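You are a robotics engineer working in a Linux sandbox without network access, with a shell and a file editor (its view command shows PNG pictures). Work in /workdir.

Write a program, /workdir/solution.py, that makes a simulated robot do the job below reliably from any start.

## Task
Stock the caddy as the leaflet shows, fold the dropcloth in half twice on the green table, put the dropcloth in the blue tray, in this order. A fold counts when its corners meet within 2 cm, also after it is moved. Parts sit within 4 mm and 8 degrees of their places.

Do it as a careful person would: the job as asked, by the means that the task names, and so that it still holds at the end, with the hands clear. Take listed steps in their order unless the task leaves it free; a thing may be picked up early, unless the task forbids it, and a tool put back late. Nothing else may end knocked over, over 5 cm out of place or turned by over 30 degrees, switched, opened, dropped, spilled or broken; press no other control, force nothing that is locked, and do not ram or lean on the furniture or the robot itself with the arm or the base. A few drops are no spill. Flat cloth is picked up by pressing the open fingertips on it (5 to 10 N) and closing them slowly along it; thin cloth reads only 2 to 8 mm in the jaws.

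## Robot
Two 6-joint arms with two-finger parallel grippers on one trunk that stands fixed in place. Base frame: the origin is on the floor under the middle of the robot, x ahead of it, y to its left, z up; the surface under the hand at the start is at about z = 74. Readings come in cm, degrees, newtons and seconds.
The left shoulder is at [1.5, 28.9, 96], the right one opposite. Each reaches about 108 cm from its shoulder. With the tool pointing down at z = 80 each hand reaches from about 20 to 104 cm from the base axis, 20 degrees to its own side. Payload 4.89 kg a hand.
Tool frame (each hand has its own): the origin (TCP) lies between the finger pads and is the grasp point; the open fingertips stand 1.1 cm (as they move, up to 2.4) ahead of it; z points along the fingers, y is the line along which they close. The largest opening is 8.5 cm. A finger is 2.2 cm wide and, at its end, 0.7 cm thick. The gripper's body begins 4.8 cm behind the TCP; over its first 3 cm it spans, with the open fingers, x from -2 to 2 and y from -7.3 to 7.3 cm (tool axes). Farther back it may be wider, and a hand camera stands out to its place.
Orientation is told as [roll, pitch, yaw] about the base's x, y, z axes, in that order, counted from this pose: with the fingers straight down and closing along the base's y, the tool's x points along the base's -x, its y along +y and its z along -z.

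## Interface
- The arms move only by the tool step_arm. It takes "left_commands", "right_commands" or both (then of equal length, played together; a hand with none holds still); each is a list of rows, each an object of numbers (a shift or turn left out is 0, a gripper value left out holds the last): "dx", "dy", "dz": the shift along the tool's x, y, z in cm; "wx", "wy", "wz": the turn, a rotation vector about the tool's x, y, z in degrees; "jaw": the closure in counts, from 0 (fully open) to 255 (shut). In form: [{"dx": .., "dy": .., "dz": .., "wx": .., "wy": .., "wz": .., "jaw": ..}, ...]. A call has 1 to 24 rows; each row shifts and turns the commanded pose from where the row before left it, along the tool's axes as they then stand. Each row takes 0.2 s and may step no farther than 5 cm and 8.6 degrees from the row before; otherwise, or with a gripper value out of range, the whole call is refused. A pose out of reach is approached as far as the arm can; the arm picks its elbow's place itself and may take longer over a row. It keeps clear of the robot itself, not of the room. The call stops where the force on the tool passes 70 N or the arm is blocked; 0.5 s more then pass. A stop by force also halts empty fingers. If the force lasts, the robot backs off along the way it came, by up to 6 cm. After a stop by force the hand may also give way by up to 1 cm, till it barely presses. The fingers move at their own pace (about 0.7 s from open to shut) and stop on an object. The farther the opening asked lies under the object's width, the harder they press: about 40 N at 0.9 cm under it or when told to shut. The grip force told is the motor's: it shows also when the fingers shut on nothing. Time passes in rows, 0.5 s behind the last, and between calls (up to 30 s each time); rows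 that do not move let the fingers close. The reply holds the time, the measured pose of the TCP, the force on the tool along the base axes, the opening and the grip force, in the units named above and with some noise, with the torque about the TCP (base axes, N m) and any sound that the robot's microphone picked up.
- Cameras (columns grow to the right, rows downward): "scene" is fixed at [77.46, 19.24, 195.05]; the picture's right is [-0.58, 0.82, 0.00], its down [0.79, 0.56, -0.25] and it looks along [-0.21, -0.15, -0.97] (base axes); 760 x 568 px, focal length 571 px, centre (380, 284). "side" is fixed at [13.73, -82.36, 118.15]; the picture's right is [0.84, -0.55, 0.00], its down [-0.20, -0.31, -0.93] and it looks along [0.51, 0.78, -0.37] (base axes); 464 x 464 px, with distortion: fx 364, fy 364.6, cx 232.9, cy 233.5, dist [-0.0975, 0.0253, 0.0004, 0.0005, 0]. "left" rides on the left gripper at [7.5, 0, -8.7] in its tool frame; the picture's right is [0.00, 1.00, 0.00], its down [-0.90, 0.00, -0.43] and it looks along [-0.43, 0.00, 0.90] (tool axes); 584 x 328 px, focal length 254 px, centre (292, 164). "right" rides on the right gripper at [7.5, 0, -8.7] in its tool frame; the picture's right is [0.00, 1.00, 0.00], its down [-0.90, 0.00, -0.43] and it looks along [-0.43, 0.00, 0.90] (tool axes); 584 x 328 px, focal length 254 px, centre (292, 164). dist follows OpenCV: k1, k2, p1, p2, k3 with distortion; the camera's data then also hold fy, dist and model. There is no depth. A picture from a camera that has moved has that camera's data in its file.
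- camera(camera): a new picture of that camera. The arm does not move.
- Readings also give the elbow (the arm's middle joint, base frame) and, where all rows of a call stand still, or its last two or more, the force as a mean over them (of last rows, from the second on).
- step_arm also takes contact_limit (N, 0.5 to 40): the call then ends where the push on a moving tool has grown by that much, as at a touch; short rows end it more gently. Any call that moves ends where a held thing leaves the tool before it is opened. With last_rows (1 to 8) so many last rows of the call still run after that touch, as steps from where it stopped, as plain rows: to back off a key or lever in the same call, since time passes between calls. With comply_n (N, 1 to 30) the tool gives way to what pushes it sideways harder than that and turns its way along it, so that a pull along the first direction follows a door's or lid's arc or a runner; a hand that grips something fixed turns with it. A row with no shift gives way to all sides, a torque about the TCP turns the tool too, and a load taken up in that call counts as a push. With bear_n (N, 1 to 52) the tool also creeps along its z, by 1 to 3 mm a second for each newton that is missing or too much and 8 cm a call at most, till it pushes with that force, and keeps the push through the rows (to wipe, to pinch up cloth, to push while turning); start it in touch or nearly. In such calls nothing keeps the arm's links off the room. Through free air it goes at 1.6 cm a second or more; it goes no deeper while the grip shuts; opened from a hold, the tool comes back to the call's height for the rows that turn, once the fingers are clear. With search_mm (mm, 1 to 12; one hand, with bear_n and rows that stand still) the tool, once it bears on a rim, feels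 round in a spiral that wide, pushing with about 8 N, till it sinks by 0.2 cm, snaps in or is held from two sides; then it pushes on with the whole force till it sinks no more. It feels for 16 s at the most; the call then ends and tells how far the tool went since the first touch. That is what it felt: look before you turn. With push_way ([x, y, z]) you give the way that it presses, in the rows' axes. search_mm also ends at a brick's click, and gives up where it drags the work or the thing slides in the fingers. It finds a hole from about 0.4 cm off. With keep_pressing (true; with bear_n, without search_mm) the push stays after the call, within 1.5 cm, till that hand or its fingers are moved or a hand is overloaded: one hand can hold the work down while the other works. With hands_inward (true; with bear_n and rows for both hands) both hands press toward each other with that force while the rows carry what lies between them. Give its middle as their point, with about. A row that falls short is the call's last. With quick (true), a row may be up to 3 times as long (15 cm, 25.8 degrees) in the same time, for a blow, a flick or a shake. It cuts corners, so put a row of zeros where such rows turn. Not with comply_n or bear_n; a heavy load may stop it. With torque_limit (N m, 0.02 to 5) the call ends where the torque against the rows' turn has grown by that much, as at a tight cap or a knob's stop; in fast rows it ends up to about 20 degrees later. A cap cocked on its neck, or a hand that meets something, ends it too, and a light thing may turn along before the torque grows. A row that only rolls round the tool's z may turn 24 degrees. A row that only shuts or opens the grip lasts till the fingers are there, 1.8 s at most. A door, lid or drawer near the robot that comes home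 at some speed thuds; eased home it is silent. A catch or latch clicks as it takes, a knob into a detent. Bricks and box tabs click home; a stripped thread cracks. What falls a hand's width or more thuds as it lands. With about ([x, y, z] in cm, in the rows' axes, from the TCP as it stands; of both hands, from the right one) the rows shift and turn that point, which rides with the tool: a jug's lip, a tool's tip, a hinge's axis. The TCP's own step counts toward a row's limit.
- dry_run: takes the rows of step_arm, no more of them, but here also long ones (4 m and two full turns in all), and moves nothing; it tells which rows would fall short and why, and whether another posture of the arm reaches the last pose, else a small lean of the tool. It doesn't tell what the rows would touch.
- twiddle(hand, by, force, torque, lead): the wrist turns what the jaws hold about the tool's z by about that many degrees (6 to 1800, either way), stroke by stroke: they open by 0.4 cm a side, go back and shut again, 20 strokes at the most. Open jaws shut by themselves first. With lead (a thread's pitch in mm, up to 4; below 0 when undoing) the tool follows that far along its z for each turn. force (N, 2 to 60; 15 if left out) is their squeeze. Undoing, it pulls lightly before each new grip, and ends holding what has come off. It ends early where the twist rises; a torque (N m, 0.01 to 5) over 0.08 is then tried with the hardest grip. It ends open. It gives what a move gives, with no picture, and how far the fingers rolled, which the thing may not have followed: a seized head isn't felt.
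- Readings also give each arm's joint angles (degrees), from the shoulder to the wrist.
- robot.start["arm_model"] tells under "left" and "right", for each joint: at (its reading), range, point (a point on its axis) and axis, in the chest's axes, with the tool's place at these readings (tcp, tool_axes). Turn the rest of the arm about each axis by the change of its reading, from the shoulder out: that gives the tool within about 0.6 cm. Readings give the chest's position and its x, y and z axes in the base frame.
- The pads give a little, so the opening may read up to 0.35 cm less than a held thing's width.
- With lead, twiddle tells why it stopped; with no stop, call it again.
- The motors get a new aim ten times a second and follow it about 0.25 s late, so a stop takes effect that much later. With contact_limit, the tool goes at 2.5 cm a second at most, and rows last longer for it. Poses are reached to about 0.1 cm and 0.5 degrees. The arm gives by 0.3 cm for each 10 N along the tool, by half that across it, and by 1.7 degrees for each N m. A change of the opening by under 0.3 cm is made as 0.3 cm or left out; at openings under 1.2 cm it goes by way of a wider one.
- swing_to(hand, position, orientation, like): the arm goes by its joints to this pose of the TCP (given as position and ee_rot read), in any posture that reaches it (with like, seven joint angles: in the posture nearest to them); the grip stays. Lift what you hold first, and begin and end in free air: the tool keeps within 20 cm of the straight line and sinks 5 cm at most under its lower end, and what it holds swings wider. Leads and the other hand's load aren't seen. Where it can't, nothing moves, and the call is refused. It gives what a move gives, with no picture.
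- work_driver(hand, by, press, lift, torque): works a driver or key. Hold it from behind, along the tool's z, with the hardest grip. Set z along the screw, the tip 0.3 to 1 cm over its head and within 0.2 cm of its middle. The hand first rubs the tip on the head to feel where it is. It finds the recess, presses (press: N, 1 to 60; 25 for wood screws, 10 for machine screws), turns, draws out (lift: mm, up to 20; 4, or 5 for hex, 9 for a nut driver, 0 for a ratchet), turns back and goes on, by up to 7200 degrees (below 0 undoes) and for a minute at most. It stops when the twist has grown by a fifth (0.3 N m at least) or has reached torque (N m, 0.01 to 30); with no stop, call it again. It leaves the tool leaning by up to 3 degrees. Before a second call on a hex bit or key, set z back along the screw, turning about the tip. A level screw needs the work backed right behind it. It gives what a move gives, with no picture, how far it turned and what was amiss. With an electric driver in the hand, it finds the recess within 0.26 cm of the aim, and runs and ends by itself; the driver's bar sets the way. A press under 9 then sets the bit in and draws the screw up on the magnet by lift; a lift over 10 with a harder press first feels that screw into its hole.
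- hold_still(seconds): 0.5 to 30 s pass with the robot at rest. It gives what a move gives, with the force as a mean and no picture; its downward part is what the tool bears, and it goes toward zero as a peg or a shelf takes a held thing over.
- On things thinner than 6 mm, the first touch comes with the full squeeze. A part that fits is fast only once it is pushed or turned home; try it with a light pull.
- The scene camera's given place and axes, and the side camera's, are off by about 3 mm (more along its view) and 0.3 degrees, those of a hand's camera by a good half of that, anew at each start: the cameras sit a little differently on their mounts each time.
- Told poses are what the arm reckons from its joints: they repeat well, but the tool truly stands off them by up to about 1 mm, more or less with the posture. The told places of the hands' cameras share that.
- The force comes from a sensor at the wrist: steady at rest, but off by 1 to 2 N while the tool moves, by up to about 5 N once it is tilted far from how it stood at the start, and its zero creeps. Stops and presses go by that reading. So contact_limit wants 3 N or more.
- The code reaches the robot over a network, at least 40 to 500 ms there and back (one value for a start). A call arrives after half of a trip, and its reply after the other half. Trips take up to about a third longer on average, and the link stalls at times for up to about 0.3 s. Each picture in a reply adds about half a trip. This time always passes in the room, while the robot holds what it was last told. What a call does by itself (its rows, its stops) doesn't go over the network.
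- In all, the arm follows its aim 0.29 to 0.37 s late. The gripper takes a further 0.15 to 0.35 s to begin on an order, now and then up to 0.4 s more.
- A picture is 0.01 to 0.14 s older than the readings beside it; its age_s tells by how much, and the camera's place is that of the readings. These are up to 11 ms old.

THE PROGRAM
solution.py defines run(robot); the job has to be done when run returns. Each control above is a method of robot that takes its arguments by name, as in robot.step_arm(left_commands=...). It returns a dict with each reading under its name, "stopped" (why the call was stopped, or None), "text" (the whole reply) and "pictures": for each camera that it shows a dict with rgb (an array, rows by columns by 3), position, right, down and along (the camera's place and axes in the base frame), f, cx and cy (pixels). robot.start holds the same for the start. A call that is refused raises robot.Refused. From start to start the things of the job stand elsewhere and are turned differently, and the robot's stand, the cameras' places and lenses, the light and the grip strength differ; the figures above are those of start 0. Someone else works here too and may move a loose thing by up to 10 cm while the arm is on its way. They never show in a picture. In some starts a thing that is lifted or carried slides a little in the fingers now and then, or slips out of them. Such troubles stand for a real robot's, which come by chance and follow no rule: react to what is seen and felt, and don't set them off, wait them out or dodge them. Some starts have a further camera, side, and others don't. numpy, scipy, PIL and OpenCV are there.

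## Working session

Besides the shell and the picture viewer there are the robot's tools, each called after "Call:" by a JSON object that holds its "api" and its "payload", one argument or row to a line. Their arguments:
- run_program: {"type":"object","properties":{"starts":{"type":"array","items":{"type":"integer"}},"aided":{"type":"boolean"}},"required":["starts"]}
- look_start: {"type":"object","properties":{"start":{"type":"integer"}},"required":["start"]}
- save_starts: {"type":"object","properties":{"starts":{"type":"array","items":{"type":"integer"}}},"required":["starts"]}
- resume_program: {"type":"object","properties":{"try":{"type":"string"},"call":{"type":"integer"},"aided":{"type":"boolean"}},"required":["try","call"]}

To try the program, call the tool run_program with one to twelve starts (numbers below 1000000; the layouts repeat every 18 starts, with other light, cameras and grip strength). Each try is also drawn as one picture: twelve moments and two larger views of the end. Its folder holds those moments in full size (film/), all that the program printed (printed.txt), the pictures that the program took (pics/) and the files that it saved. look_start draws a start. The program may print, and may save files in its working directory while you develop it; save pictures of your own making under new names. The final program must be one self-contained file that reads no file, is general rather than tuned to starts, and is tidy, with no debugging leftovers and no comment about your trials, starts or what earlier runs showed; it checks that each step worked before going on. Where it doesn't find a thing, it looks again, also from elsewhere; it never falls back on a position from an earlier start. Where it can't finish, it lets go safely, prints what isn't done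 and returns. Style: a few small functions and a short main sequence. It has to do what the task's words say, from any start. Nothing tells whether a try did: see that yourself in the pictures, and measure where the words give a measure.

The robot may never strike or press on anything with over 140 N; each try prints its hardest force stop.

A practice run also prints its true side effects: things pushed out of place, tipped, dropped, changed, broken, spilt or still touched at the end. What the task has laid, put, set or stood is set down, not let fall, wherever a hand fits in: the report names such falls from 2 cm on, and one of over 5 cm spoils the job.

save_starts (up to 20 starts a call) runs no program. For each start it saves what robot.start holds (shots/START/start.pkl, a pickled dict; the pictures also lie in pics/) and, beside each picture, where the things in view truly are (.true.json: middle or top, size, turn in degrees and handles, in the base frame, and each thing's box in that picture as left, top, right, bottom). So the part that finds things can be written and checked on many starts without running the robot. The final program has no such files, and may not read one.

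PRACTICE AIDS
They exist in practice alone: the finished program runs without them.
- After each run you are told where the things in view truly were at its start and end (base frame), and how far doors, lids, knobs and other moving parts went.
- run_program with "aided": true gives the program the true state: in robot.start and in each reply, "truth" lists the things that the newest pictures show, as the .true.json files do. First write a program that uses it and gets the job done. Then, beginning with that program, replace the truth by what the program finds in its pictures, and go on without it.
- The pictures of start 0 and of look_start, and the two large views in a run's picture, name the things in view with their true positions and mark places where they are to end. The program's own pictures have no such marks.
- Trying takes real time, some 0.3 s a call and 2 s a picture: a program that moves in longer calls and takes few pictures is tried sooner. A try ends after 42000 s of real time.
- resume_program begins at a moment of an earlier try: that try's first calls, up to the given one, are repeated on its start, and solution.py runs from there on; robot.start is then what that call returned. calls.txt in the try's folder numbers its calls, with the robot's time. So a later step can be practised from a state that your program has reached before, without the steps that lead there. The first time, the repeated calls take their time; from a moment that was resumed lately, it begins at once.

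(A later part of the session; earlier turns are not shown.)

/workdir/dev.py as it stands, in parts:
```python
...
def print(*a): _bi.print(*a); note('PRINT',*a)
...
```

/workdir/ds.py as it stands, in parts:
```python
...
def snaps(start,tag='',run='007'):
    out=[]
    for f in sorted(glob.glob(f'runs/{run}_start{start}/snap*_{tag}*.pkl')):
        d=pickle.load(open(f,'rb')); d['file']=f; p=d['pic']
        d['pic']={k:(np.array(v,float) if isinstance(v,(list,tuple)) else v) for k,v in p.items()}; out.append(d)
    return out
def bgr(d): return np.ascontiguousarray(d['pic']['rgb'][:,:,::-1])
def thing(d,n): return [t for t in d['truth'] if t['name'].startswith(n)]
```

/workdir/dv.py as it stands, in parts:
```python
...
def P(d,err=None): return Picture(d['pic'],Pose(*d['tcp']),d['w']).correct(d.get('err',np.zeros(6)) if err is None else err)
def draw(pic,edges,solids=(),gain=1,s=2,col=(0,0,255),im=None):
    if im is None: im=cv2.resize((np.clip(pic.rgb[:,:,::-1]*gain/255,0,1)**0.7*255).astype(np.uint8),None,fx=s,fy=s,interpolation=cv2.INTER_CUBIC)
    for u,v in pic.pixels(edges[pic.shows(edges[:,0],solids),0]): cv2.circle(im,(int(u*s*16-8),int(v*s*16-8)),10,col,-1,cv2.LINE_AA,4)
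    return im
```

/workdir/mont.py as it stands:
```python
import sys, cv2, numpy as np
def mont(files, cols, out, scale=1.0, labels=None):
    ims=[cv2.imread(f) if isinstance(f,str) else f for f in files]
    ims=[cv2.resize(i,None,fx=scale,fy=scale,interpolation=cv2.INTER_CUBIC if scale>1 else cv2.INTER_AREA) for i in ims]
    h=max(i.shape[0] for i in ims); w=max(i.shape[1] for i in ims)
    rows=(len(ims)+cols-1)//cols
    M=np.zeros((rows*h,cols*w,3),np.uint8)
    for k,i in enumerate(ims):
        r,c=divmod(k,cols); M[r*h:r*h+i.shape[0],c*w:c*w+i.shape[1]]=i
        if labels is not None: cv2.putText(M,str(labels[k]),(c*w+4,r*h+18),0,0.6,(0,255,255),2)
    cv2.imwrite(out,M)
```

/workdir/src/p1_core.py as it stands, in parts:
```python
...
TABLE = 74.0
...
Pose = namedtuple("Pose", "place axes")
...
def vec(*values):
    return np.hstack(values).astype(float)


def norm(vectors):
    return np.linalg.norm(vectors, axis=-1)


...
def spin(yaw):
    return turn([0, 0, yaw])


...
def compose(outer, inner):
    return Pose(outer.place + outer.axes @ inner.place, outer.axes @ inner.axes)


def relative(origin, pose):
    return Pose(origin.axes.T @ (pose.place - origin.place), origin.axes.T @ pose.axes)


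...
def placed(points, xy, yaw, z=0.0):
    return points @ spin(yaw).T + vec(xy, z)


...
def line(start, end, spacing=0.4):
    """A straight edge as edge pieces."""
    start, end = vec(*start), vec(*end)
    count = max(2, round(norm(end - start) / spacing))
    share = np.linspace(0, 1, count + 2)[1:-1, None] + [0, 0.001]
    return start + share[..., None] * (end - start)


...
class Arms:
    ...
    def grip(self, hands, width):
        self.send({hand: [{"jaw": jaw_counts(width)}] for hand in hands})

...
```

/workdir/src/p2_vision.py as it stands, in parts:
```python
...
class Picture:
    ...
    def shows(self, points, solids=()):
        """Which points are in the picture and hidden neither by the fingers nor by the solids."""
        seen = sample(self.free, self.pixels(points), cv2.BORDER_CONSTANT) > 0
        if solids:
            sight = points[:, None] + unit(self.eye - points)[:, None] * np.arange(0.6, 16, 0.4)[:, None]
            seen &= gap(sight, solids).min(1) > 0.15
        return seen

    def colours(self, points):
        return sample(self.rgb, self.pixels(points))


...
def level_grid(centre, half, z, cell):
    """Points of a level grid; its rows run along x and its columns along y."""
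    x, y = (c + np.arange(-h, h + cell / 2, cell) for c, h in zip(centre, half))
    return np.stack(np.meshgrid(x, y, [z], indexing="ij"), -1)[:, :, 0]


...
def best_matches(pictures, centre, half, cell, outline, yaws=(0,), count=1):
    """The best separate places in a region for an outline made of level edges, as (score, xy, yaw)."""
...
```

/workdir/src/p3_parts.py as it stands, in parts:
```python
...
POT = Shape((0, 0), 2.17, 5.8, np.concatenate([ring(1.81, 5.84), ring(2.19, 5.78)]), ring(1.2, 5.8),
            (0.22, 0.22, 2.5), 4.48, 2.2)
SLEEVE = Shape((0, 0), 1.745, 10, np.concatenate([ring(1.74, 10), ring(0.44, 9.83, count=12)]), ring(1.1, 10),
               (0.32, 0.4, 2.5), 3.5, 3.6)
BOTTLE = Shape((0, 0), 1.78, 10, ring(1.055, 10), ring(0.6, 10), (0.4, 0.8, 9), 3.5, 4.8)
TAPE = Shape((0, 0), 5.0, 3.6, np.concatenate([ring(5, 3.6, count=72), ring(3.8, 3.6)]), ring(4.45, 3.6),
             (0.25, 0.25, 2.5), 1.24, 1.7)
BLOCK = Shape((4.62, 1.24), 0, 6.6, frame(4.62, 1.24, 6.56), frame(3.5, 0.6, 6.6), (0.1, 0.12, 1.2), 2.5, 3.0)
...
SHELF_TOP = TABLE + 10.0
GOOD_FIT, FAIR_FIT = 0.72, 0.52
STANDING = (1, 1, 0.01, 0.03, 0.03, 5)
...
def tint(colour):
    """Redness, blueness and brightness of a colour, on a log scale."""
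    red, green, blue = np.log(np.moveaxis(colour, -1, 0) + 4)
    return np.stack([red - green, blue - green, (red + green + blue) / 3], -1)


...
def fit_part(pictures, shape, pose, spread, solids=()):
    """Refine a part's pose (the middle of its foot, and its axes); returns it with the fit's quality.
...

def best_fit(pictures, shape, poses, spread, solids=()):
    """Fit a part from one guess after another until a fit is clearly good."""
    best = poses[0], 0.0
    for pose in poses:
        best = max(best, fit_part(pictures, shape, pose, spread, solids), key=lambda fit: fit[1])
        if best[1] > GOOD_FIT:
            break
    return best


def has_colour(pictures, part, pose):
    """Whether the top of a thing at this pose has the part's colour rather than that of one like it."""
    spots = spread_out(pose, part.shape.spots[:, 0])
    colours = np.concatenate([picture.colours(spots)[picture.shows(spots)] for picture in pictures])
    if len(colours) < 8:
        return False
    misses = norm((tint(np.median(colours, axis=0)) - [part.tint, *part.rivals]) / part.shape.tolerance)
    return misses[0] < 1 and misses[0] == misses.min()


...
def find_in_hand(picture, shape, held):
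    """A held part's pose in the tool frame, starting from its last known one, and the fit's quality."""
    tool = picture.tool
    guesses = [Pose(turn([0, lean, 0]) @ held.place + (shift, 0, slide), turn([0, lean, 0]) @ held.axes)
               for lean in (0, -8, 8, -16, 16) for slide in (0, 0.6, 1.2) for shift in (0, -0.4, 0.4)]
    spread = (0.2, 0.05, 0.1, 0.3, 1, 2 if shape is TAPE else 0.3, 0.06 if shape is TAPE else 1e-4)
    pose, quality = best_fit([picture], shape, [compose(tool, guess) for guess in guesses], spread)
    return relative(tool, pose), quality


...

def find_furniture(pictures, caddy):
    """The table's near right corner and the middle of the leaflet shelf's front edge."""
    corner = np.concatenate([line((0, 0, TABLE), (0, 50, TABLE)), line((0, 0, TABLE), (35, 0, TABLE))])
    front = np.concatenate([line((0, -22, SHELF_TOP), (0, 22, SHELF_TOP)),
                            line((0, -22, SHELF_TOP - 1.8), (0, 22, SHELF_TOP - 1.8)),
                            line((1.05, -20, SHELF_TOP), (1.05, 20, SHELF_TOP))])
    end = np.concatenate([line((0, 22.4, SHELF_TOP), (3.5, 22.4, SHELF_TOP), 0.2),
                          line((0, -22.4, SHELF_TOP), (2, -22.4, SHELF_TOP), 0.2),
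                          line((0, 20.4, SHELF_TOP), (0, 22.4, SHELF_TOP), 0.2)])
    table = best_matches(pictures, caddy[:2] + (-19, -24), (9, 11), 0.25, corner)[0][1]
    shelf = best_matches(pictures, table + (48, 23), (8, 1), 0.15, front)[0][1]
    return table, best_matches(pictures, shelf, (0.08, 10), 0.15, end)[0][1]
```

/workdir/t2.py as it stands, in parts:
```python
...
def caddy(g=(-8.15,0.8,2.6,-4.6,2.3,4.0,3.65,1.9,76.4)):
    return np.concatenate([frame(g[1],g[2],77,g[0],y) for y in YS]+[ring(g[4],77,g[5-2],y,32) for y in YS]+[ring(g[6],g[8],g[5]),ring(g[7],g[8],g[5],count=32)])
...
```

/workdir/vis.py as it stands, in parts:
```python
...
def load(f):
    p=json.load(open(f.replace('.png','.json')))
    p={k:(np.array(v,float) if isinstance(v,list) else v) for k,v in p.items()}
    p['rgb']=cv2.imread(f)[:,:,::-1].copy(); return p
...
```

```bash
cd /workdir; grep -h "^bench" runs/009_*/log.txt; cat ds.py dv.py; ls runs/009_start34 | head -80 | tr '\n' ' '
```

```text
bench [ 43.98 -27.98  -0.12] [-13.4 -19.9] [35.92  3.  ]
bench [ 39.03 -27.92   0.03] [-13.4 -19.9] [36.37  3.  ]
bench [ 38.98 -33.    -0.28] [-13.4 -19.9] [36.07  1.5 ]
bench [ 43.91 -38.     0.01] [-13.4 -19.9] [36.97  3.  ]
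import pickle,glob,numpy as np,cv2
def snaps(start,tag='',run='007'):
    out=[]
    for f in sorted(glob.glob(f'runs/{run}_start{start}/snap*_{tag}*.pkl')):
        d=pickle.load(open(f,'rb')); d['file']=f; p=d['pic']
        d['pic']={k:(np.array(v,float) if isinstance(v,(list,tuple)) else v) for k,v in p.items()}; out.append(d)
    return out
def bgr(d): return np.ascontiguousarray(d['pic']['rgb'][:,:,::-1])
def thing(d,n): return [t for t in d['truth'] if t['name'].startswith(n)]
import glob
def note(*a): pass
for f in sorted(glob.glob('/workdir/src/p[1-8]*.py')): exec(compile(open(f).read(),f,'exec'))
from ds import *
from mont import mont
import time
np.set_printoptions(precision=2,suppress=True,linewidth=200)
def P(d,err=None): return Picture(d['pic'],Pose(*d['tcp']),d['w']).correct(d.get('err',np.zeros(6)) if err is None else err)
def draw(pic,edges,solids=(),gain=1,s=2,col=(0,0,255),im=None):
    if im is None: im=cv2.resize((np.clip(pic.rgb[:,:,::-1]*gain/255,0,1)**0.7*255).astype(np.uint8),None,fx=s,fy=s,interpolation=cv2.INTER_CUBIC)
    for u,v in pic.pixels(edges[pic.shows(edges[:,0],solids),0]): cv2.circle(im,(int(u*s*16-8),int(v*s*16-8)),10,col,-1,cv2.LINE_AA,4)
    return im
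calls.txt film film.png log.txt pics printed.txt snap001_study_bench.pkl snap002_study_bench.pkl snap003_study_bench.pkl snap004_study_bench.pkl snap005_survey_views.pkl snap006_survey_views.pkl snap007_survey_views.pkl snap008_survey_views.pkl snap009_survey_views.pkl snap010_locate_part.pkl snap011_pick_up.pkl snap012_measure_held.pkl snap013_measure_held.pkl snap014_measure_held.pkl snap015_measure_held.pkl snap016_measure_held.pkl snap017_advance.pkl snap018_locate_part.pkl snap019_pick_up.pkl snap020_measure_held.pkl snap021_advance.pkl snap022_locate_part.pkl snap023_pick_up.pkl snap024_measure_held.pkl snap025_advance.pkl snap026_locate_part.pkl snap027_pick_up.pkl snap028_measure_held.pkl snap029_advance.pkl snap030_locate_part.pkl snap031_pick_up.pkl snap032_measure_held.pkl snap033_advance.pkl snap034_locate_part.pkl snap035_survey_views.pkl snap036_survey_views.pkl snap037_survey_views.pkl snap038_survey_views.pkl snap039_survey_views.pkl snap040_locate_part.pkl snap041_survey_views.pkl snap042_survey_views.pkl snap043_survey_views.pkl snap044_survey_views.pkl snap045_survey_views.pkl snap046_locate_part.pkl snap047_survey_views.pkl snap048_survey_views.pkl snap049_survey_views.pkl snap050_survey_views.pkl snap051_survey_views.pkl snap052_locate_part.pkl snap053_survey_views.pkl snap054_survey_views.pkl snap055_survey_views.pkl snap056_survey_views.pkl snap057_survey_views.pkl snap058_locate_part.pkl snap059_survey_views.pkl snap060_survey_views.pkl snap061_survey_views.pkl snap062_survey_views.pkl snap063_survey_views.pkl snap064_locate_part.pkl snap065_survey_views.pkl snap066_survey_views.pkl snap067_survey_views.pkl snap068_survey_views.pkl snap069_survey_views.pkl snap070_locate_part.pkl snap071_survey_views.pkl snap072_survey_views.pkl snap073_survey_views.pkl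 snap074_survey_views.pkl 
```

View /workdir/runs/009_start34/film.png

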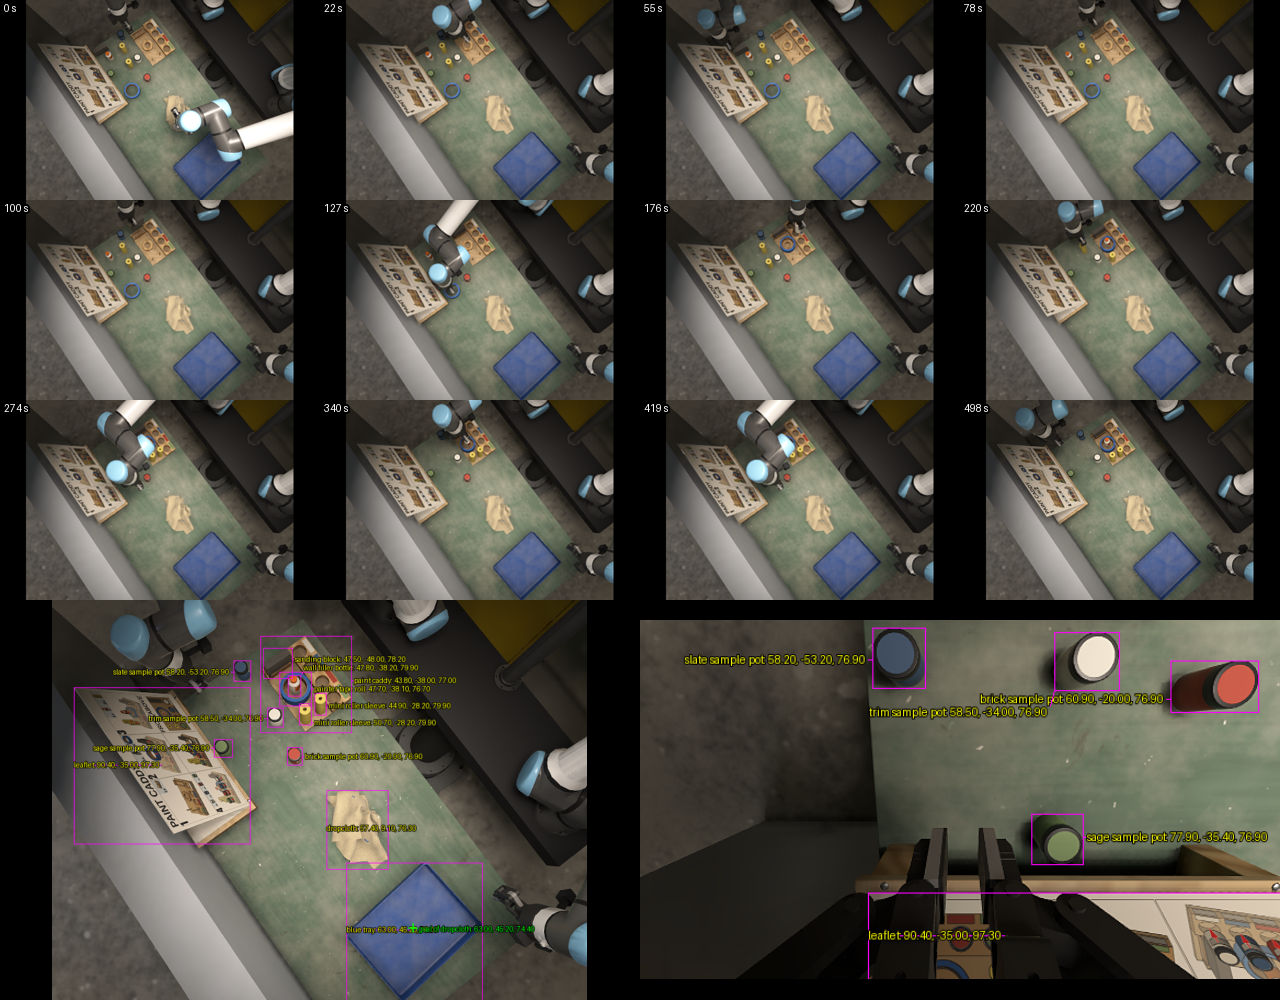

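```bash
cd /workdir; grep -E "^(insert|held|caddy|seated|grasp|before|PRINT)" runs/009_start34/log.txt | head -40 | cut -c1-150; for s in 18 22 25; do echo; grep -E "^(insert|seated)" runs/009_start$s/log.txt | cut -c1-150; done
cat > t11.py <<'E'
exec(open('dv.py').read())
ims=[]
for s,sh in ((34,(80.88,-35)),(18,(79.9,-25)),(22,(75.4,-24.9))):
    S=snaps(s,'survey',run='009')[:5]
    for d in (S[3],S[2]):
        p=P(d,snaps(s,'locate',run='009')[0]['err'])
        front = np.concatenate([line((0, -22, SHELF_TOP), (0, 22, SHELF_TOP),2),
                            line((0, -22, SHELF_TOP - 1.8), (0, 22, SHELF_TOP - 1.8),2),
                            line((1.05, -20, SHELF_TOP), (1.05, 20, SHELF_TOP),2)])
        im=draw(p,placed(front,sh,0),gain=1.2)
        ims.append(im[250:,:])
cv2.imwrite('v/a.png',np.vstack([np.hstack(ims[i:i+2])[:,300:2100] for i in (0,2,4)]))
E
python3 t11.py
```

```text
caddy found 0.78 [ 44.08 -37.84  -0.06] 0.95
grasp sanding block 1.07 [ 77.35 -52.86  80.02] [ 0.  0. -1.] -5.62 [0.  0.  0.4]
before closing [-0.01 -0.01 -0.  ] 0.80
held [-0.12  0.06  0.62] [ 0.   -0.06 -0.15] 0.73
caddy [ 43.88 -37.99  -0.03] 0.95
insert sanding block [0. 0.] [0.02 0.05 0.  ] 76.50
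held [-0.   -0.06  0.64] [-0.01 -0.22  0.17] 0.72
caddy [ 43.9  -37.99  -0.03] 0.97
insert sanding block [0. 0.] [-0.08  0.08  0.  ] 75.88
held [-0.11  0.03  0.03] [ 0.   -0.5  -0.07] 0.75
caddy [ 43.89 -38.02  -0.06] 0.96
insert sanding block [0.14 0.  ] [ 0.05 -0.    0.  ] 76.08
held [0.02 0.05 0.05] [ 0.02 -0.47 -0.09] 0.75
caddy [ 43.91 -37.99  -0.03] 0.96
insert sanding block [-0.14  0.  ] [ 0.05 -0.09  0.  ] 76.03
held [ 0.01 -0.06  0.69] [-0.04 -0.17  0.16] 0.82
caddy [ 43.74 -38.03  -0.46] 0.95
insert sanding block [0.   0.14] [0.06 0.02 0.  ] 75.33
seated? sanding block [-0.1   0.09 -0.09] 0.97
grasp tape roll 1.96 [ 73.36 -23.54  78.37] [ 0.  0. -1.] -0.00 [0.  0.  0.4]
before closing [-0.01  0.01 -0.  ] 0.92
held [ 0.07 -0.01  0.  ] [-0.04  0.31  0.19] 0.97
caddy [ 43.76 -38.    -0.39] 0.95
insert tape roll [0. 0.] [0.04 0.07 0.  ] 75.81
seated? tape roll [-0.14  0.02 -0.11] 0.87
grasp filler bottle 4.24 [ 72.2  -45.42  81.54] [ 0.  0. -1.] -0.00 [0.  0.  0.4]
before closing [0.01 0.01 0.  ] 0.73
held [-0.1   0.01  0.02] [-0.13 -0.09 -0.  ] 0.79
caddy [ 43.78 -38.01  -0.51] 0.96
insert filler bottle [0. 0.] [0.05 0.16 0.  ] 74.89
seated? filler bottle [-0.13 -0.1   0.09] 0.88
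grasp roller sleeve 3.30 [ 64.62 -33.63  82.74] [ 0.  0. -1.] -0.00 [0.  0.  0.4]
before closing [ 0.02  0.03 -0.  ] 0.89
held [-0.06  0.02 -0.05] [-0.09  0.22  0.  ] 0.88
caddy [ 43.74 -38.02  -0.42] 0.90
insert roller sleeve [0. 0.] [-0.03  0.05  0.  ] 74.91
seated? roller sleeve [-0.01  0.   -0.04] 0.95
grasp roller sleeve 3.79 [ 62.08 -44.18  82.74] [ 0.  0. -1.] -0.00 [0.  0.  0.4]
before closing [0.02 0.01 0.  ] 0.91
held [-0.03 -0.    0.01] [-0.04 -0.03 -0.  ] 0.87

insert sanding block [0. 0.] [-0.07  0.07  0.  ] 74.89
seated? sanding block [-0.01 -0.07  0.05] 0.93
insert tape roll [0. 0.] [0.05 0.01 0.  ] 76.34
seated? tape roll [ 0.12  0.09 -0.11] 0.95
insert filler bottle [0. 0.] [0.03 0.09 0.  ] 74.82
seated? filler bottle [-0.13 -0.14  0.03] 0.92
insert roller sleeve [0. 0.] [-0.05 -0.03  0.  ] 74.85
seated? roller sleeve [-0.01 -0.05  0.02] 0.95
insert roller sleeve [0. 0.] [-0.02 -0.04  0.  ] 74.97
seated? roller sleeve [ 0.    0.08 -0.01] 0.95
insert sample pot [0. 0.] [-0.02  0.07  0.  ] 74.89
seated? sample pot [ 0.14  0.04 -0.14] 0.72
insert sample pot [0. 0.] [0.   0.05 0.  ] 74.88
seated? sample pot [ 0.09  0.03 -0.15] 0.79
insert sample pot [0. 0.] [ 0.01 -0.02  0.  ] 74.87
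seated? sample pot [ 0.16 -0.08 -0.16] 0.83
insert sample pot [0. 0.] [-0.07  0.01  0.  ] 74.90
seated? sample pot [ 0.05 -0.16 -0.04] 0.91

insert sanding block [0. 0.] [-0.2   0.08  0.  ] 74.93
seated? sanding block [ 0.15 -0.05 -0.07] 0.97
insert tape roll [0. 0.] [-0.04 -0.09  0.  ] 76.40
seated? tape roll [ 0.18  0.09 -0.05] 0.93
insert filler bottle [0. 0.] [-0.02 -0.04  0.  ] 74.89
seated? filler bottle [-0.06 -0.01  0.02] 0.88
insert roller sleeve [0. 0.] [ 0.01 -0.    0.  ] 74.92
seated? roller sleeve [ 0.04  0.06 -0.01] 0.99
insert roller sleeve [0. 0.] [-0.01 -0.02  0.  ] 74.87
seated? roller sleeve [ 0.02  0.09 -0.01] 0.98
insert sample pot [0. 0.] [ 0.16 -0.02  0.  ] 74.90
seated? sample pot [ 0.17  0.05 -0.14] 0.84
insert sample pot [0. 0.] [0.05 0.01 0.  ] 74.98
seated? sample pot [ 0.1  -0.11 -0.05] 0.88
insert sample pot [0. 0.] [0.03 0.03 0.  ] 74.86
seated? sample pot [ 0.08 -0.13 -0.15] 0.85
insert sample pot [0. 0.] [ 0.04 -0.1   0.  ] 74.93
seated? sample pot [ 0.07 -0.14 -0.14] 0.89

insert sanding block [0. 0.] [0.08 0.04 0.  ] 74.93
seated? sanding block [-0.05 -0.07  0.  ] 0.83
insert tape roll [0. 0.] [ 0.   -0.05  0.  ] 76.52
seated? tape roll [-0.1  -0.05 -0.1 ] 0.96
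insert filler bottle [0. 0.] [ 0.09 -0.    0.  ] 75.02
seated? filler bottle [-0.1  -0.08  0.01] 0.92
insert roller sleeve [0. 0.] [0.05 0.04 0.  ] 75.00
seated? roller sleeve [ 0.01 -0.   -0.  ] 0.95
insert roller sleeve [0. 0.] [ 0.   -0.05  0.  ] 74.96
seated? roller sleeve [ 0.07 -0.04 -0.02] 0.95
insert sample pot [0. 0.] [-0.02 -0.01  0.  ] 74.89
seated? sample pot [ 0.21  0.04 -0.14] 0.91
insert sample pot [0. 0.] [-0.    0.01  0.  ] 74.93
seated? sample pot [ 0.1   0.06 -0.13] 0.87
insert sample pot [0. 0.] [-0.09 -0.03  0.  ] 74.93
seated? sample pot [ 0.12  0.06 -0.2 ] 0.88
insert sample pot [0. 0.] [ 0.01 -0.04  0.  ] 74.91
seated? sample pot [ 0.1   0.06 -0.11] 0.94
```

View /workdir/v/a.png

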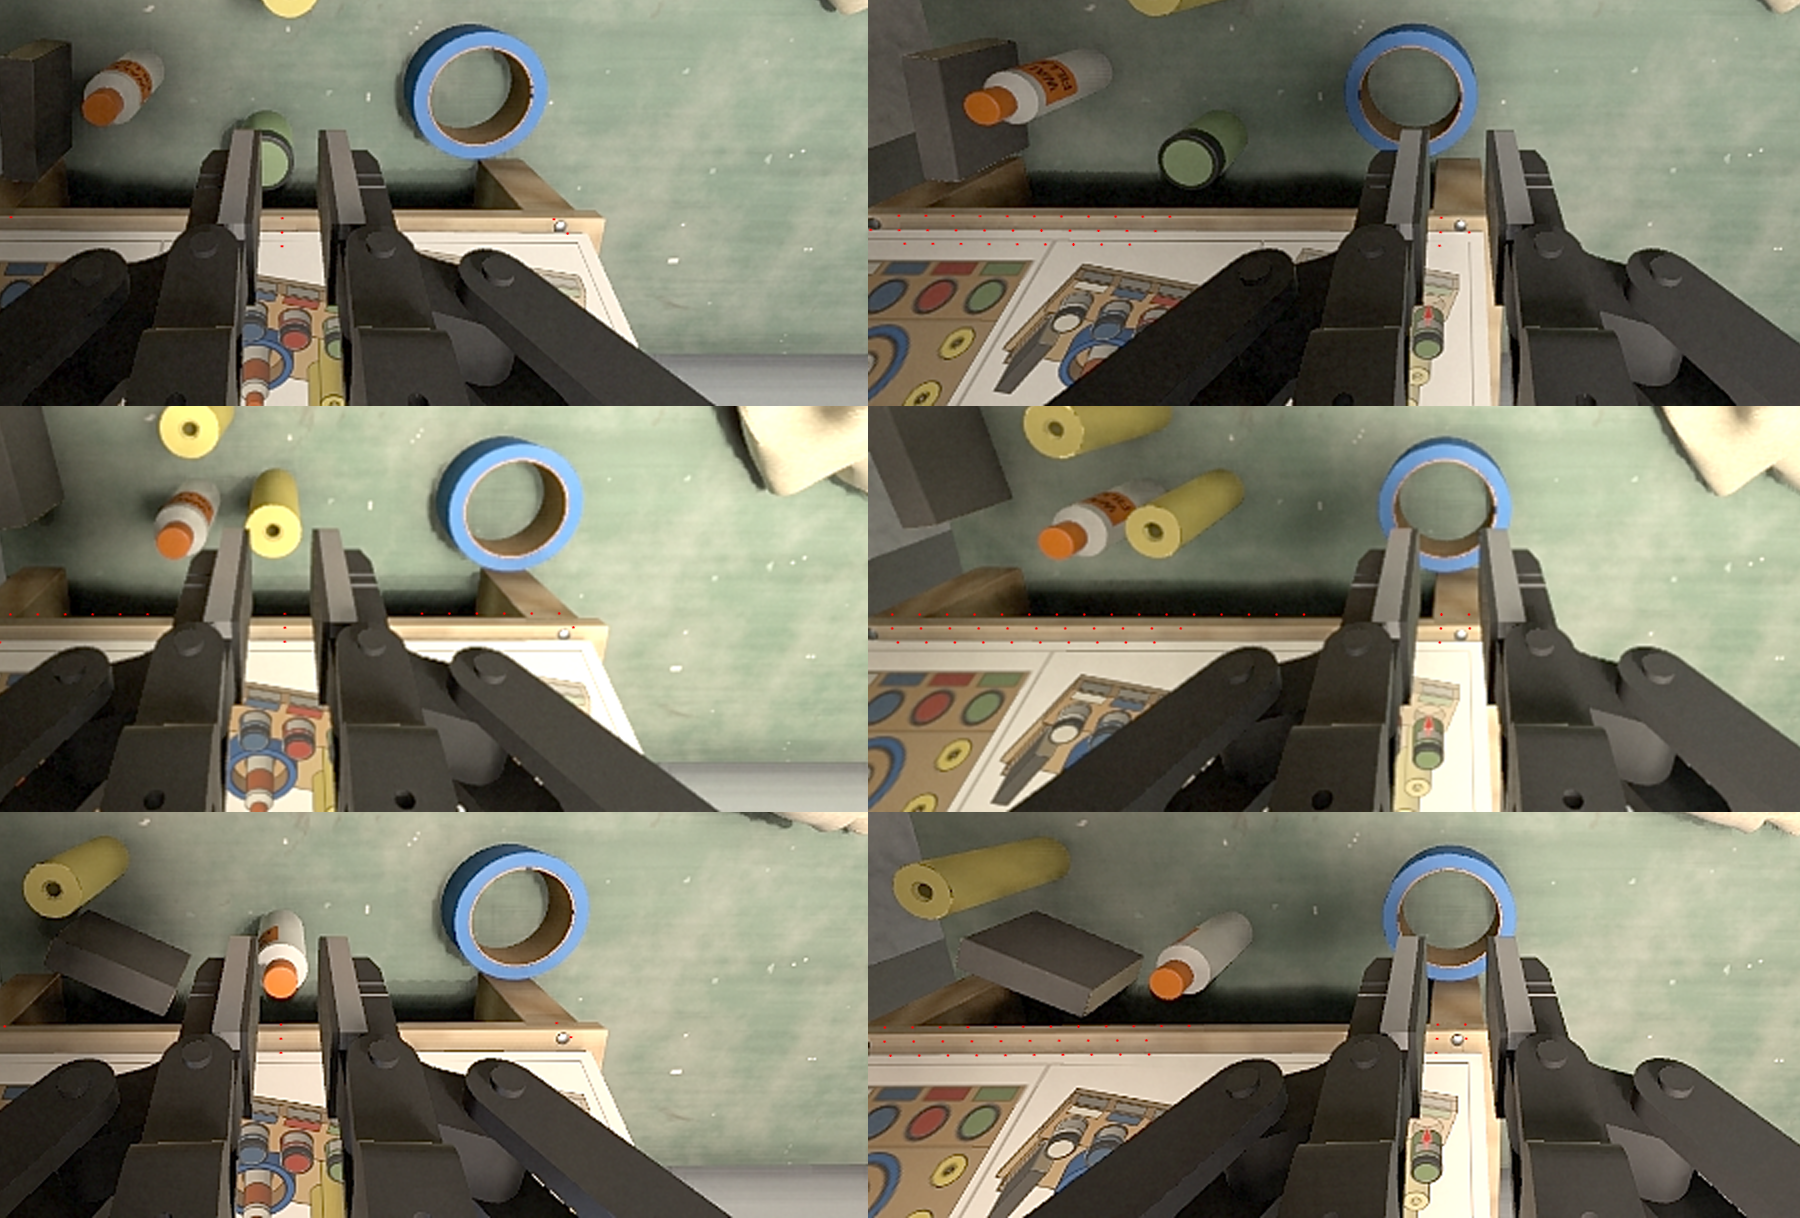

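```bash
cd /workdir; sed -n 32,75p runs/009_start34/log.txt | cut -c1-170;  cat > t11.py <<'E'
exec(open('dv.py').read())
ims=[]
for d in snaps(34,'measure',run='009')[:5]:
    t=thing(d,'sanding')[0]; print(t, d['tcp'][0])
    ims.append(cv2.resize((np.clip(bgr(d)/255,0,1)**0.6*255).astype(np.uint8),None,fx=1.5,fy=1.5))
cv2.imwrite('v/b.png',np.vstack([np.hstack(ims[i:i+2]) for i in (0,2)]))
E
python3 t11.py
```

```text
  > locate_part r 3 [73.94, -52.61, 91.74] [-0.1, 0.3, 0.1] F [-1.3, -1.1, -1.1] w 3.88 0.0 t 51.3 166 
  snap 10 locate_part r
found sanding block ((1.52 [ 74.36 -52.57]) (1.10 [ 75.37 -52.73]))
grasp sanding block 1.07 [ 77.35 -52.86  80.02] [ 0.  0. -1.] -5.62 [0.  0.  0.4]
  > pick_up r 1 [77.36, -52.82, 90.33] [-0.2, 0.1, -5.6] F [-1.3, -0.6, -0.9] w 3.88 0.2 t 54.6 174 
  > pick_up r 24 [77.34, -52.84, 80.09] [-0.2, 0.0, -5.6] F [-1.2, -0.6, -0.4] w 3.88 0.0 t 60.5 186 
  snap 11 pick_up r
before closing [-0.01 -0.01 -0.  ] 0.80
  > pick_up r 1 [77.34, -52.84, 80.1] [-0.2, 0.0, -5.6] F [-1.0, -0.7, -0.6] w 2.51 19.8 t 63.2 194 
  > pick_up r 8 [77.34, -52.82, 92.59] [-0.2, -0.1, -5.6] F [-0.8, -1.3, -1.1] w 2.47 20.5 t 66.1 201 
  > insert r 9 [42.29, -47.94, 92.47] [-0.1, 0.1, 0.0] F [0.2, -1.6, -1.3] w 2.47 20.6 t 69.4 210 
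  snap 12 measure_held r
held [-0.12  0.06  0.62] [ 0.   -0.06 -0.15] 0.73
caddy [ 43.88 -37.99  -0.03] 0.95
  > insert r 9 [50.56, -47.99, 84.31] [-0.1, -0.2, -0.1] F [-0.6, -1.2, -1.2] w 2.47 20.5 t 73.0 219 
  > insert r 11 [50.58, -48.1, 83.15] [-0.1, -0.2, 0.0] F [-0.1, -1.4, -0.4] w 2.47 20.6 t 75.6 225 stopped in row 8 (right hand): the force on the tool changed by as muc
insert sanding block [0. 0.] [0.02 0.05 0.  ] 76.50
  > insert r 6 [50.57, -48.0, 93.13] [0.1, 0.1, -0.1] F [-0.7, -1.1, -0.9] w 2.47 20.5 t 78.0 231 
  > insert r 3 [42.14, -47.97, 93.17] [0.1, 0.1, -0.1] F [-0.8, -0.5, -1.3] w 2.47 20.6 t 79.9 237 
  snap 13 measure_held r
held [-0.   -0.06  0.64] [-0.01 -0.22  0.17] 0.72
caddy [ 43.9  -37.99  -0.03] 0.97
  > insert r 9 [50.54, -47.92, 84.94] [0.0, 0.3, -0.1] F [-0.7, -1.1, -1.0] w 2.47 20.4 t 83.5 247 
  > insert r 11 [50.65, -47.99, 83.14] [0.0, 0.3, -0.1] F [-0.6, -0.2, -0.2] w 2.47 20.9 t 86.4 255 stopped in row 9 (right hand): the force on the tool changed by as muc
insert sanding block [0. 0.] [-0.08  0.08  0.  ] 75.88
  > insert r 7 [50.58, -47.99, 93.8] [0.0, 0.4, -0.1] F [-0.6, -0.9, -1.7] w 2.47 20.4 t 89.1 261 
  > insert r 3 [42.27, -48.07, 93.77] [0.0, 0.3, -0.1] F [-0.4, -0.5, -1.3] w 2.47 20.6 t 91.7 269 
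  snap 14 measure_held r
held [-0.11  0.03  0.03] [ 0.   -0.5  -0.07] 0.75
caddy [ 43.89 -38.02  -0.06] 0.96
  > insert r 9 [50.72, -48.07, 85.02] [0.1, 0.7, -0.1] F [-0.4, -0.7, -1.2] w 2.47 20.0 t 95.3 278 
  > insert r 11 [50.65, -48.02, 83.35] [0.2, 0.7, -0.1] F [-0.5, -0.9, -1.2] w 2.47 20.2 t 97.9 285 stopped in row 8 (right hand): the force on the tool changed by as muc
insert sanding block [0.14 0.  ] [ 0.05 -0.    0.  ] 76.08
  > insert r 7 [50.74, -48.1, 93.87] [-0.1, 1.0, 0.4] F [-1.1, -0.7, -1.1] w 2.47 20.3 t 100.5 292 
  > insert r 3 [42.13, -48.09, 93.83] [-0.1, 1.0, 0.4] F [-0.4, -0.5, -1.0] w 2.47 20.7 t 102.1 297 
  snap 15 measure_held r
held [0.02 0.05 0.05] [ 0.02 -0.47 -0.09] 0.75
caddy [ 43.91 -37.99  -0.03] 0.96
  > insert r 9 [50.58, -48.12, 85.12] [-0.2, 1.4, 0.3] F [1.1, -0.1, 1.2] w 2.47 20.7 t 105.6 309 
  > insert r 11 [50.46, -48.0, 83.32] [-0.2, 1.4, 0.3] F [-0.3, -0.9, 0.3] w 2.47 20.8 t 108.4 319 stopped in row 9 (right hand): the force on the tool changed by as much
insert sanding block [-0.14  0.  ] [ 0.05 -0.09  0.  ] 76.03
  > insert r 7 [50.58, -48.08, 93.81] [-0.2, 1.5, 0.3] F [-0.5, -0.5, -1.2] w 2.47 20.9 t 110.9 325 
  > insert r 3 [42.25, -48.08, 93.78] [-0.2, 1.4, 0.3] F [-0.7, -0.4, -1.1] w 2.47 20.7 t 112.6 331 
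  snap 16 measure_held r
{'name': 'sanding block', 'centre': [39.5, -47.9, 87.5], 'size': [2.5, 9.2, 6.6], 'yaw': -90.0, 'tilt': 0, 'foot_top_z': [84.2, 90.8]} [ 42.29 -47.94  92.47]
{'name': 'sanding block', 'centre': [39.4, -47.9, 88.2], 'size': [2.5, 9.2, 6.6], 'yaw': -90.0, 'tilt': 0, 'foot_top_z': [84.9, 91.6]} [ 42.14 -47.97  93.17]
{'name': 'sanding block', 'centre': [39.5, -48.1, 88.8], 'size': [2.5, 9.2, 6.6], 'yaw': -90.0, 'tilt': 0, 'foot_top_z': [85.5, 92.2]} [ 42.27 -48.07  93.77]
{'name': 'sanding block', 'centre': [39.3, -48.1, 88.7], 'size': [2.5, 9.2, 6.6], 'yaw': -90.0, 'tilt': 0, 'foot_top_z': [85.4, 92.0]} [ 42.13 -48.09  93.83]
{'name': 'sanding block', 'centre': [39.4, -48.1, 88.7], 'size': [2.5, 9.2, 6.6], 'yaw': -90.0, 'tilt': 1, 'foot_top_z': [85.4, 92.1]} [ 42.25 -48.08  93.78]
```

```bash
cd /workdir
python3 - <<'E'
import re
s=open('src/p3_parts.py').read()
old=s[s.index("def find_furniture"):]
new='''def find_furniture(pictures, caddy):
    """The table's near right corner and the middle of the leaflet shelf's front edge."""
    corner = np.concatenate([line((0, 0, TABLE), (0, 50, TABLE)), line((0, 0, TABLE), (35, 0, TABLE))])
    table = best_matches(pictures, caddy[:2] + (-19, -24), (9, 11), 0.25, corner)[0][1]
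    grid = level_grid(table + (48, 23), (8, 14), SHELF_TOP - 1.8, 0.2)
    brightness = np.ma.masked_array([tint(picture.colours(grid))[..., 2] for picture in pictures],
                                    [~picture.shows(grid) for picture in pictures])
    out_of_shade = np.ma.median(brightness[:, 4:] - brightness[:, :-4], axis=(0, 2))
    front = grid[2 + out_of_shade.argmax(), 0, 0]
    ends = np.concatenate([line((0, 22.4, SHELF_TOP), (3.5, 22.4, SHELF_TOP), 0.2),
                           line((0, -22.4, SHELF_TOP), (2, -22.4, SHELF_TOP), 0.2),
                           line((0, 20.4, SHELF_TOP), (0, 22.4, SHELF_TOP), 0.2)])
    return table, best_matches(pictures, vec(front, table[1] + 23), (0.08, 10), 0.15, ends)[0][1]
'''
s=s.replace(old,new)
old=s[s.index("def best_fit"):s.index("def has_colour")]
new='''def best_fit(pictures, shape, poses, spread, solids=()):
    """Fit a part from one guess after another, the likeliest first, until a fit is clearly good."""
    best = poses[0], 0.0
    for pose in poses:
        fit = fit_part(pictures, shape, pose, spread, solids)
        if fit[1] > best[1] + 0.03:
            best = fit
        if best[1] > GOOD_FIT:
            break
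    return best


'''
s=s.replace(old,new)
open('src/p3_parts.py','w').write(s)
E
cat > t12.py <<'E'
exec(open('dv.py').read())
import pickle
err=pickle.load(open('err.pkl','rb'))
for s in (18,22,25,34):
    S=snaps(s,'',run='009'); e=S[10]['err']
    pics=[P(d,e) for d in S[:9]]
    c=[t for d in S for t in d['truth'] if t['name']=='paint caddy'][0]['centre']
    t=time.time(); f=find_furniture(pics,vec(c[:2],0)); print(s,f[0]-c[:2],f[1]-c[:2],time.time()-t)
for s in range(19,30):
    S=snaps(s,'',run='007'); e=err[s]
    pics=[P(d,e) for d in S[:9]]
    c=[t for d in S for t in d['truth'] if t['name']=='paint caddy'][0]['centre']
    t=time.time(); f=find_furniture(pics,vec(c[:2],0)); print(s,f[0]-c[:2],f[1]-c[:2],time.time()-t)
E
python3 t12.py
```

```text
18 [-13.4 -19.9] [36.27  3.  ] 0.7068917751312256
22 [-13.4 -19.9] [36.67  3.15] 0.7772784233093262
25 [-13.4 -19.9] [36.32  3.  ] 0.8119156360626221
34 [-13.4 -19.9] [36.32  3.  ] 0.8799178600311279
19 [-13.4 -19.9] [36.32  2.85] 0.945537805557251
20 [-13.4 -19.9] [36.32  2.7 ] 0.9380021095275879
21 [-13.4 -19.9] [36.12  3.  ] 0.9609601497650146
22 [-13.4 -19.9] [36.47  3.15] 0.8185882568359375
23 [-13.4 -19.9] [36.32  3.  ] 0.8555028438568115
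24 [-13.4 -19.9] [36.12  3.  ] 0.9029521942138672
25 [-13.4 -19.9] [36.12  3.  ] 1.1149787902832031
26 [-13.4 -19.9] [36.12  3.  ] 1.070617437362671
27 [-13.4 -19.9] [36.32  3.15] 0.8655498027801514
28 [-13.4  -19.65] [36.32  3.1 ] 1.0455751419067383
29 [-13.4 -19.9] [36.12  3.  ] 1.0662896633148193
```

```bash
cd /workdir; python3 - <<'E'
s=open('src/p3_parts.py').read()
s=s.replace("front = grid[2 + out_of_shade.argmax(), 0, 0]","front = grid[out_of_shade.argmax(), 0, 0]")
s=s.replace("GOOD_FIT, FAIR_FIT = 0.72, 0.52","GOOD_FIT, FAIR_FIT = 0.8, 0.52")
s=s.replace("""               for lean in (0, -8, 8, -16, 16) for slide in (0, 0.6, 1.2) for shift in (0, -0.4, 0.4)]""",
"""               for lean, shift in ((0, 0), (0, -0.5), (0, 0.5), (-8, 0), (8, 0), (-16, 0), (16, 0))
               for slide in (0, 0.5, 1, 1.5, 2, 2.5)]""")
open('src/p3_parts.py','w').write(s)
E
cat > t13.py <<'E'
exec(open('dv.py').read())
shapes={'sanding':BLOCK,'painter':TAPE,'wall':BOTTLE,'mini':SLEEVE}
for s in (34,18,22,25):
    prev=None
    for d in snaps(s,'',run='009'):
        if d['tag']=='pick_up': grip=d
        if d['tag']!='measure_held': continue
        tool=Pose(*d['tcp'])
        ts=[t for t in d['truth'] if 'foot_top_z' in t and t['foot_top_z'][0]>80 and t['name']!='leaflet' and 'caddy' not in t['name']]
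        if not ts: continue
        t=ts[0]; sh=shapes.get(t['name'].split()[0],POT)
        t0=min([x for x in grip['truth'] if x['name']==t['name']],key=lambda x:norm(vec(*x['centre'][:2])-grip['tcp'][0][:2]))
        held=relative(Pose(*grip['tcp']),Pose(vec(t0['centre'][:2],74),spin(t0['yaw']+90)))
        T=time.time(); h,q=find_in_hand(P(d),sh,held); T=time.time()-T
        print(s,t['name'],h.place-held.place,'err',compose(tool,h).place-vec(t['centre'][:2],t['foot_top_z'][0]),round(q,2),round(T,1))
E
python3 t13.py
```

```text
34 sanding block [0.03 0.01 1.59] err [-0.1  -0.06  0.59] 0.86 0.1
34 sanding block [ 0.02 -0.02  1.58] err [-0.15 -0.09  0.6 ] 0.9 0.1
34 sanding block [ 0.04 -0.01  1.64] err [-0.16  0.01  0.56] 0.81 0.1
34 sanding block [-0.08  0.02  2.07] err [-0.08 -0.02  0.32] 0.88 0.1
34 sanding block [0.08 0.02 2.06] err [-0.28 -0.02  0.3 ] 0.84 0.1
34 painter tape roll [ 0.2 -0.   0. ] err [-0.12  0.05  0.03] 0.98 0.0
34 wall filler bottle [-0.05  0.1   0.05] err [-0.06 -0.02  0.05] 0.78 0.5
34 mini roller sleeve [0.04 0.01 0.01] err [-0.14  0.04  0.03] 0.87 0.0
34 mini roller sleeve [ 0.04  0.08 -0.01] err [-0.06 -0.04 -0.01] 0.85 0.0
18 sanding block [0.07 0.14 0.04] err [-0.11 -0.02 -0.02] 0.97 0.0
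18 painter tape roll [0.08 0.01 0.02] err [-0.02  0.04  0.08] 0.93 0.0
18 wall filler bottle [0.04 0.14 0.05] err [ 0.03 -0.01 -0.03] 0.77 0.6
18 mini roller sleeve [0.09 0.05 0.04] err [-0.04  0.08 -0.06] 0.91 0.0
18 mini roller sleeve [ 0.01 -0.01  0.03] err [-0.    0.05 -0.07] 0.91 0.0
18 sage sample pot [0.03 0.1  0.02] err [-0.01  0.03 -0.05] 0.89 0.0
18 brick sample pot [0.09 0.02 0.04] err [-0.04 -0.    0.02] 0.85 0.0
18 slate sample pot [ 0.09 -0.02  0.01] err [-0.03  0.01 -0.02] 0.92 0.0
18 trim sample pot [ 0.05  0.01 -0.  ] err [-0.02  0.03  0.05] 0.96 0.0
22 sanding block [-0.06  0.18  0.02] err [-0.02  0.02 -0.  ] 0.9 0.0
22 painter tape roll [-0.02  0.04 -0.03] err [ 0.07  0.09 -0.01] 0.92 0.0
22 wall filler bottle [-0.07  0.12  0.03] err [0.09 0.09 0.06] 0.74 0.6
22 mini roller sleeve [-0.01  0.08  0.01] err [ 0.09  0.1  -0.02] 0.94 0.0
22 mini roller sleeve [-0.1   0.18  0.03] err [0.06 0.06 0.03] 0.88 0.0
22 sage sample pot [0.   0.16 0.01] err [-0.    0.09 -0.01] 0.92 0.0
22 brick sample pot [-0.17  0.18 -0.05] err [0.   0.05 0.06] 0.78 0.8
22 slate sample pot [-0.    0.22  0.07] err [ 0.12  0.02 -0.05] 0.88 0.0
22 trim sample pot [-0.01  0.02 -0.06] err [ 0.03 -0.02  0.09] 0.81 0.0
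25 sanding block [0.   0.14 0.06] err [-0.06  0.15  0.04] 0.74 0.6
25 painter tape roll [ 0.1   0.12 -0.03] err [-0.05  0.03  0.06] 0.72 0.6
25 wall filler bottle [0.05 0.02 0.02] err [ 0.04  0.07 -0.03] 0.78 0.9
25 mini roller sleeve [-0.    0.16  0.04] err [-0.05 -0.01 -0.01] 0.87 0.0
25 mini roller sleeve [-0.    0.16  0.03] err [ 0.02  0.02 -0.  ] 0.9 0.0
25 sage sample pot [ 0.08 -0.01  0.03] err [-0.02  0.09  0.  ] 0.9 0.0
25 brick sample pot [ 0.08  0.04 -0.01] err [-0.07  0.07 -0.02] 0.8 0.0
25 slate sample pot [0.09 0.1  0.01] err [-0.14  0.04  0.09] 0.76 0.9
25 trim sample pot [ 0.06  0.2  -0.  ] err [-0.1   0.04  0.01] 0.84 0.0
```

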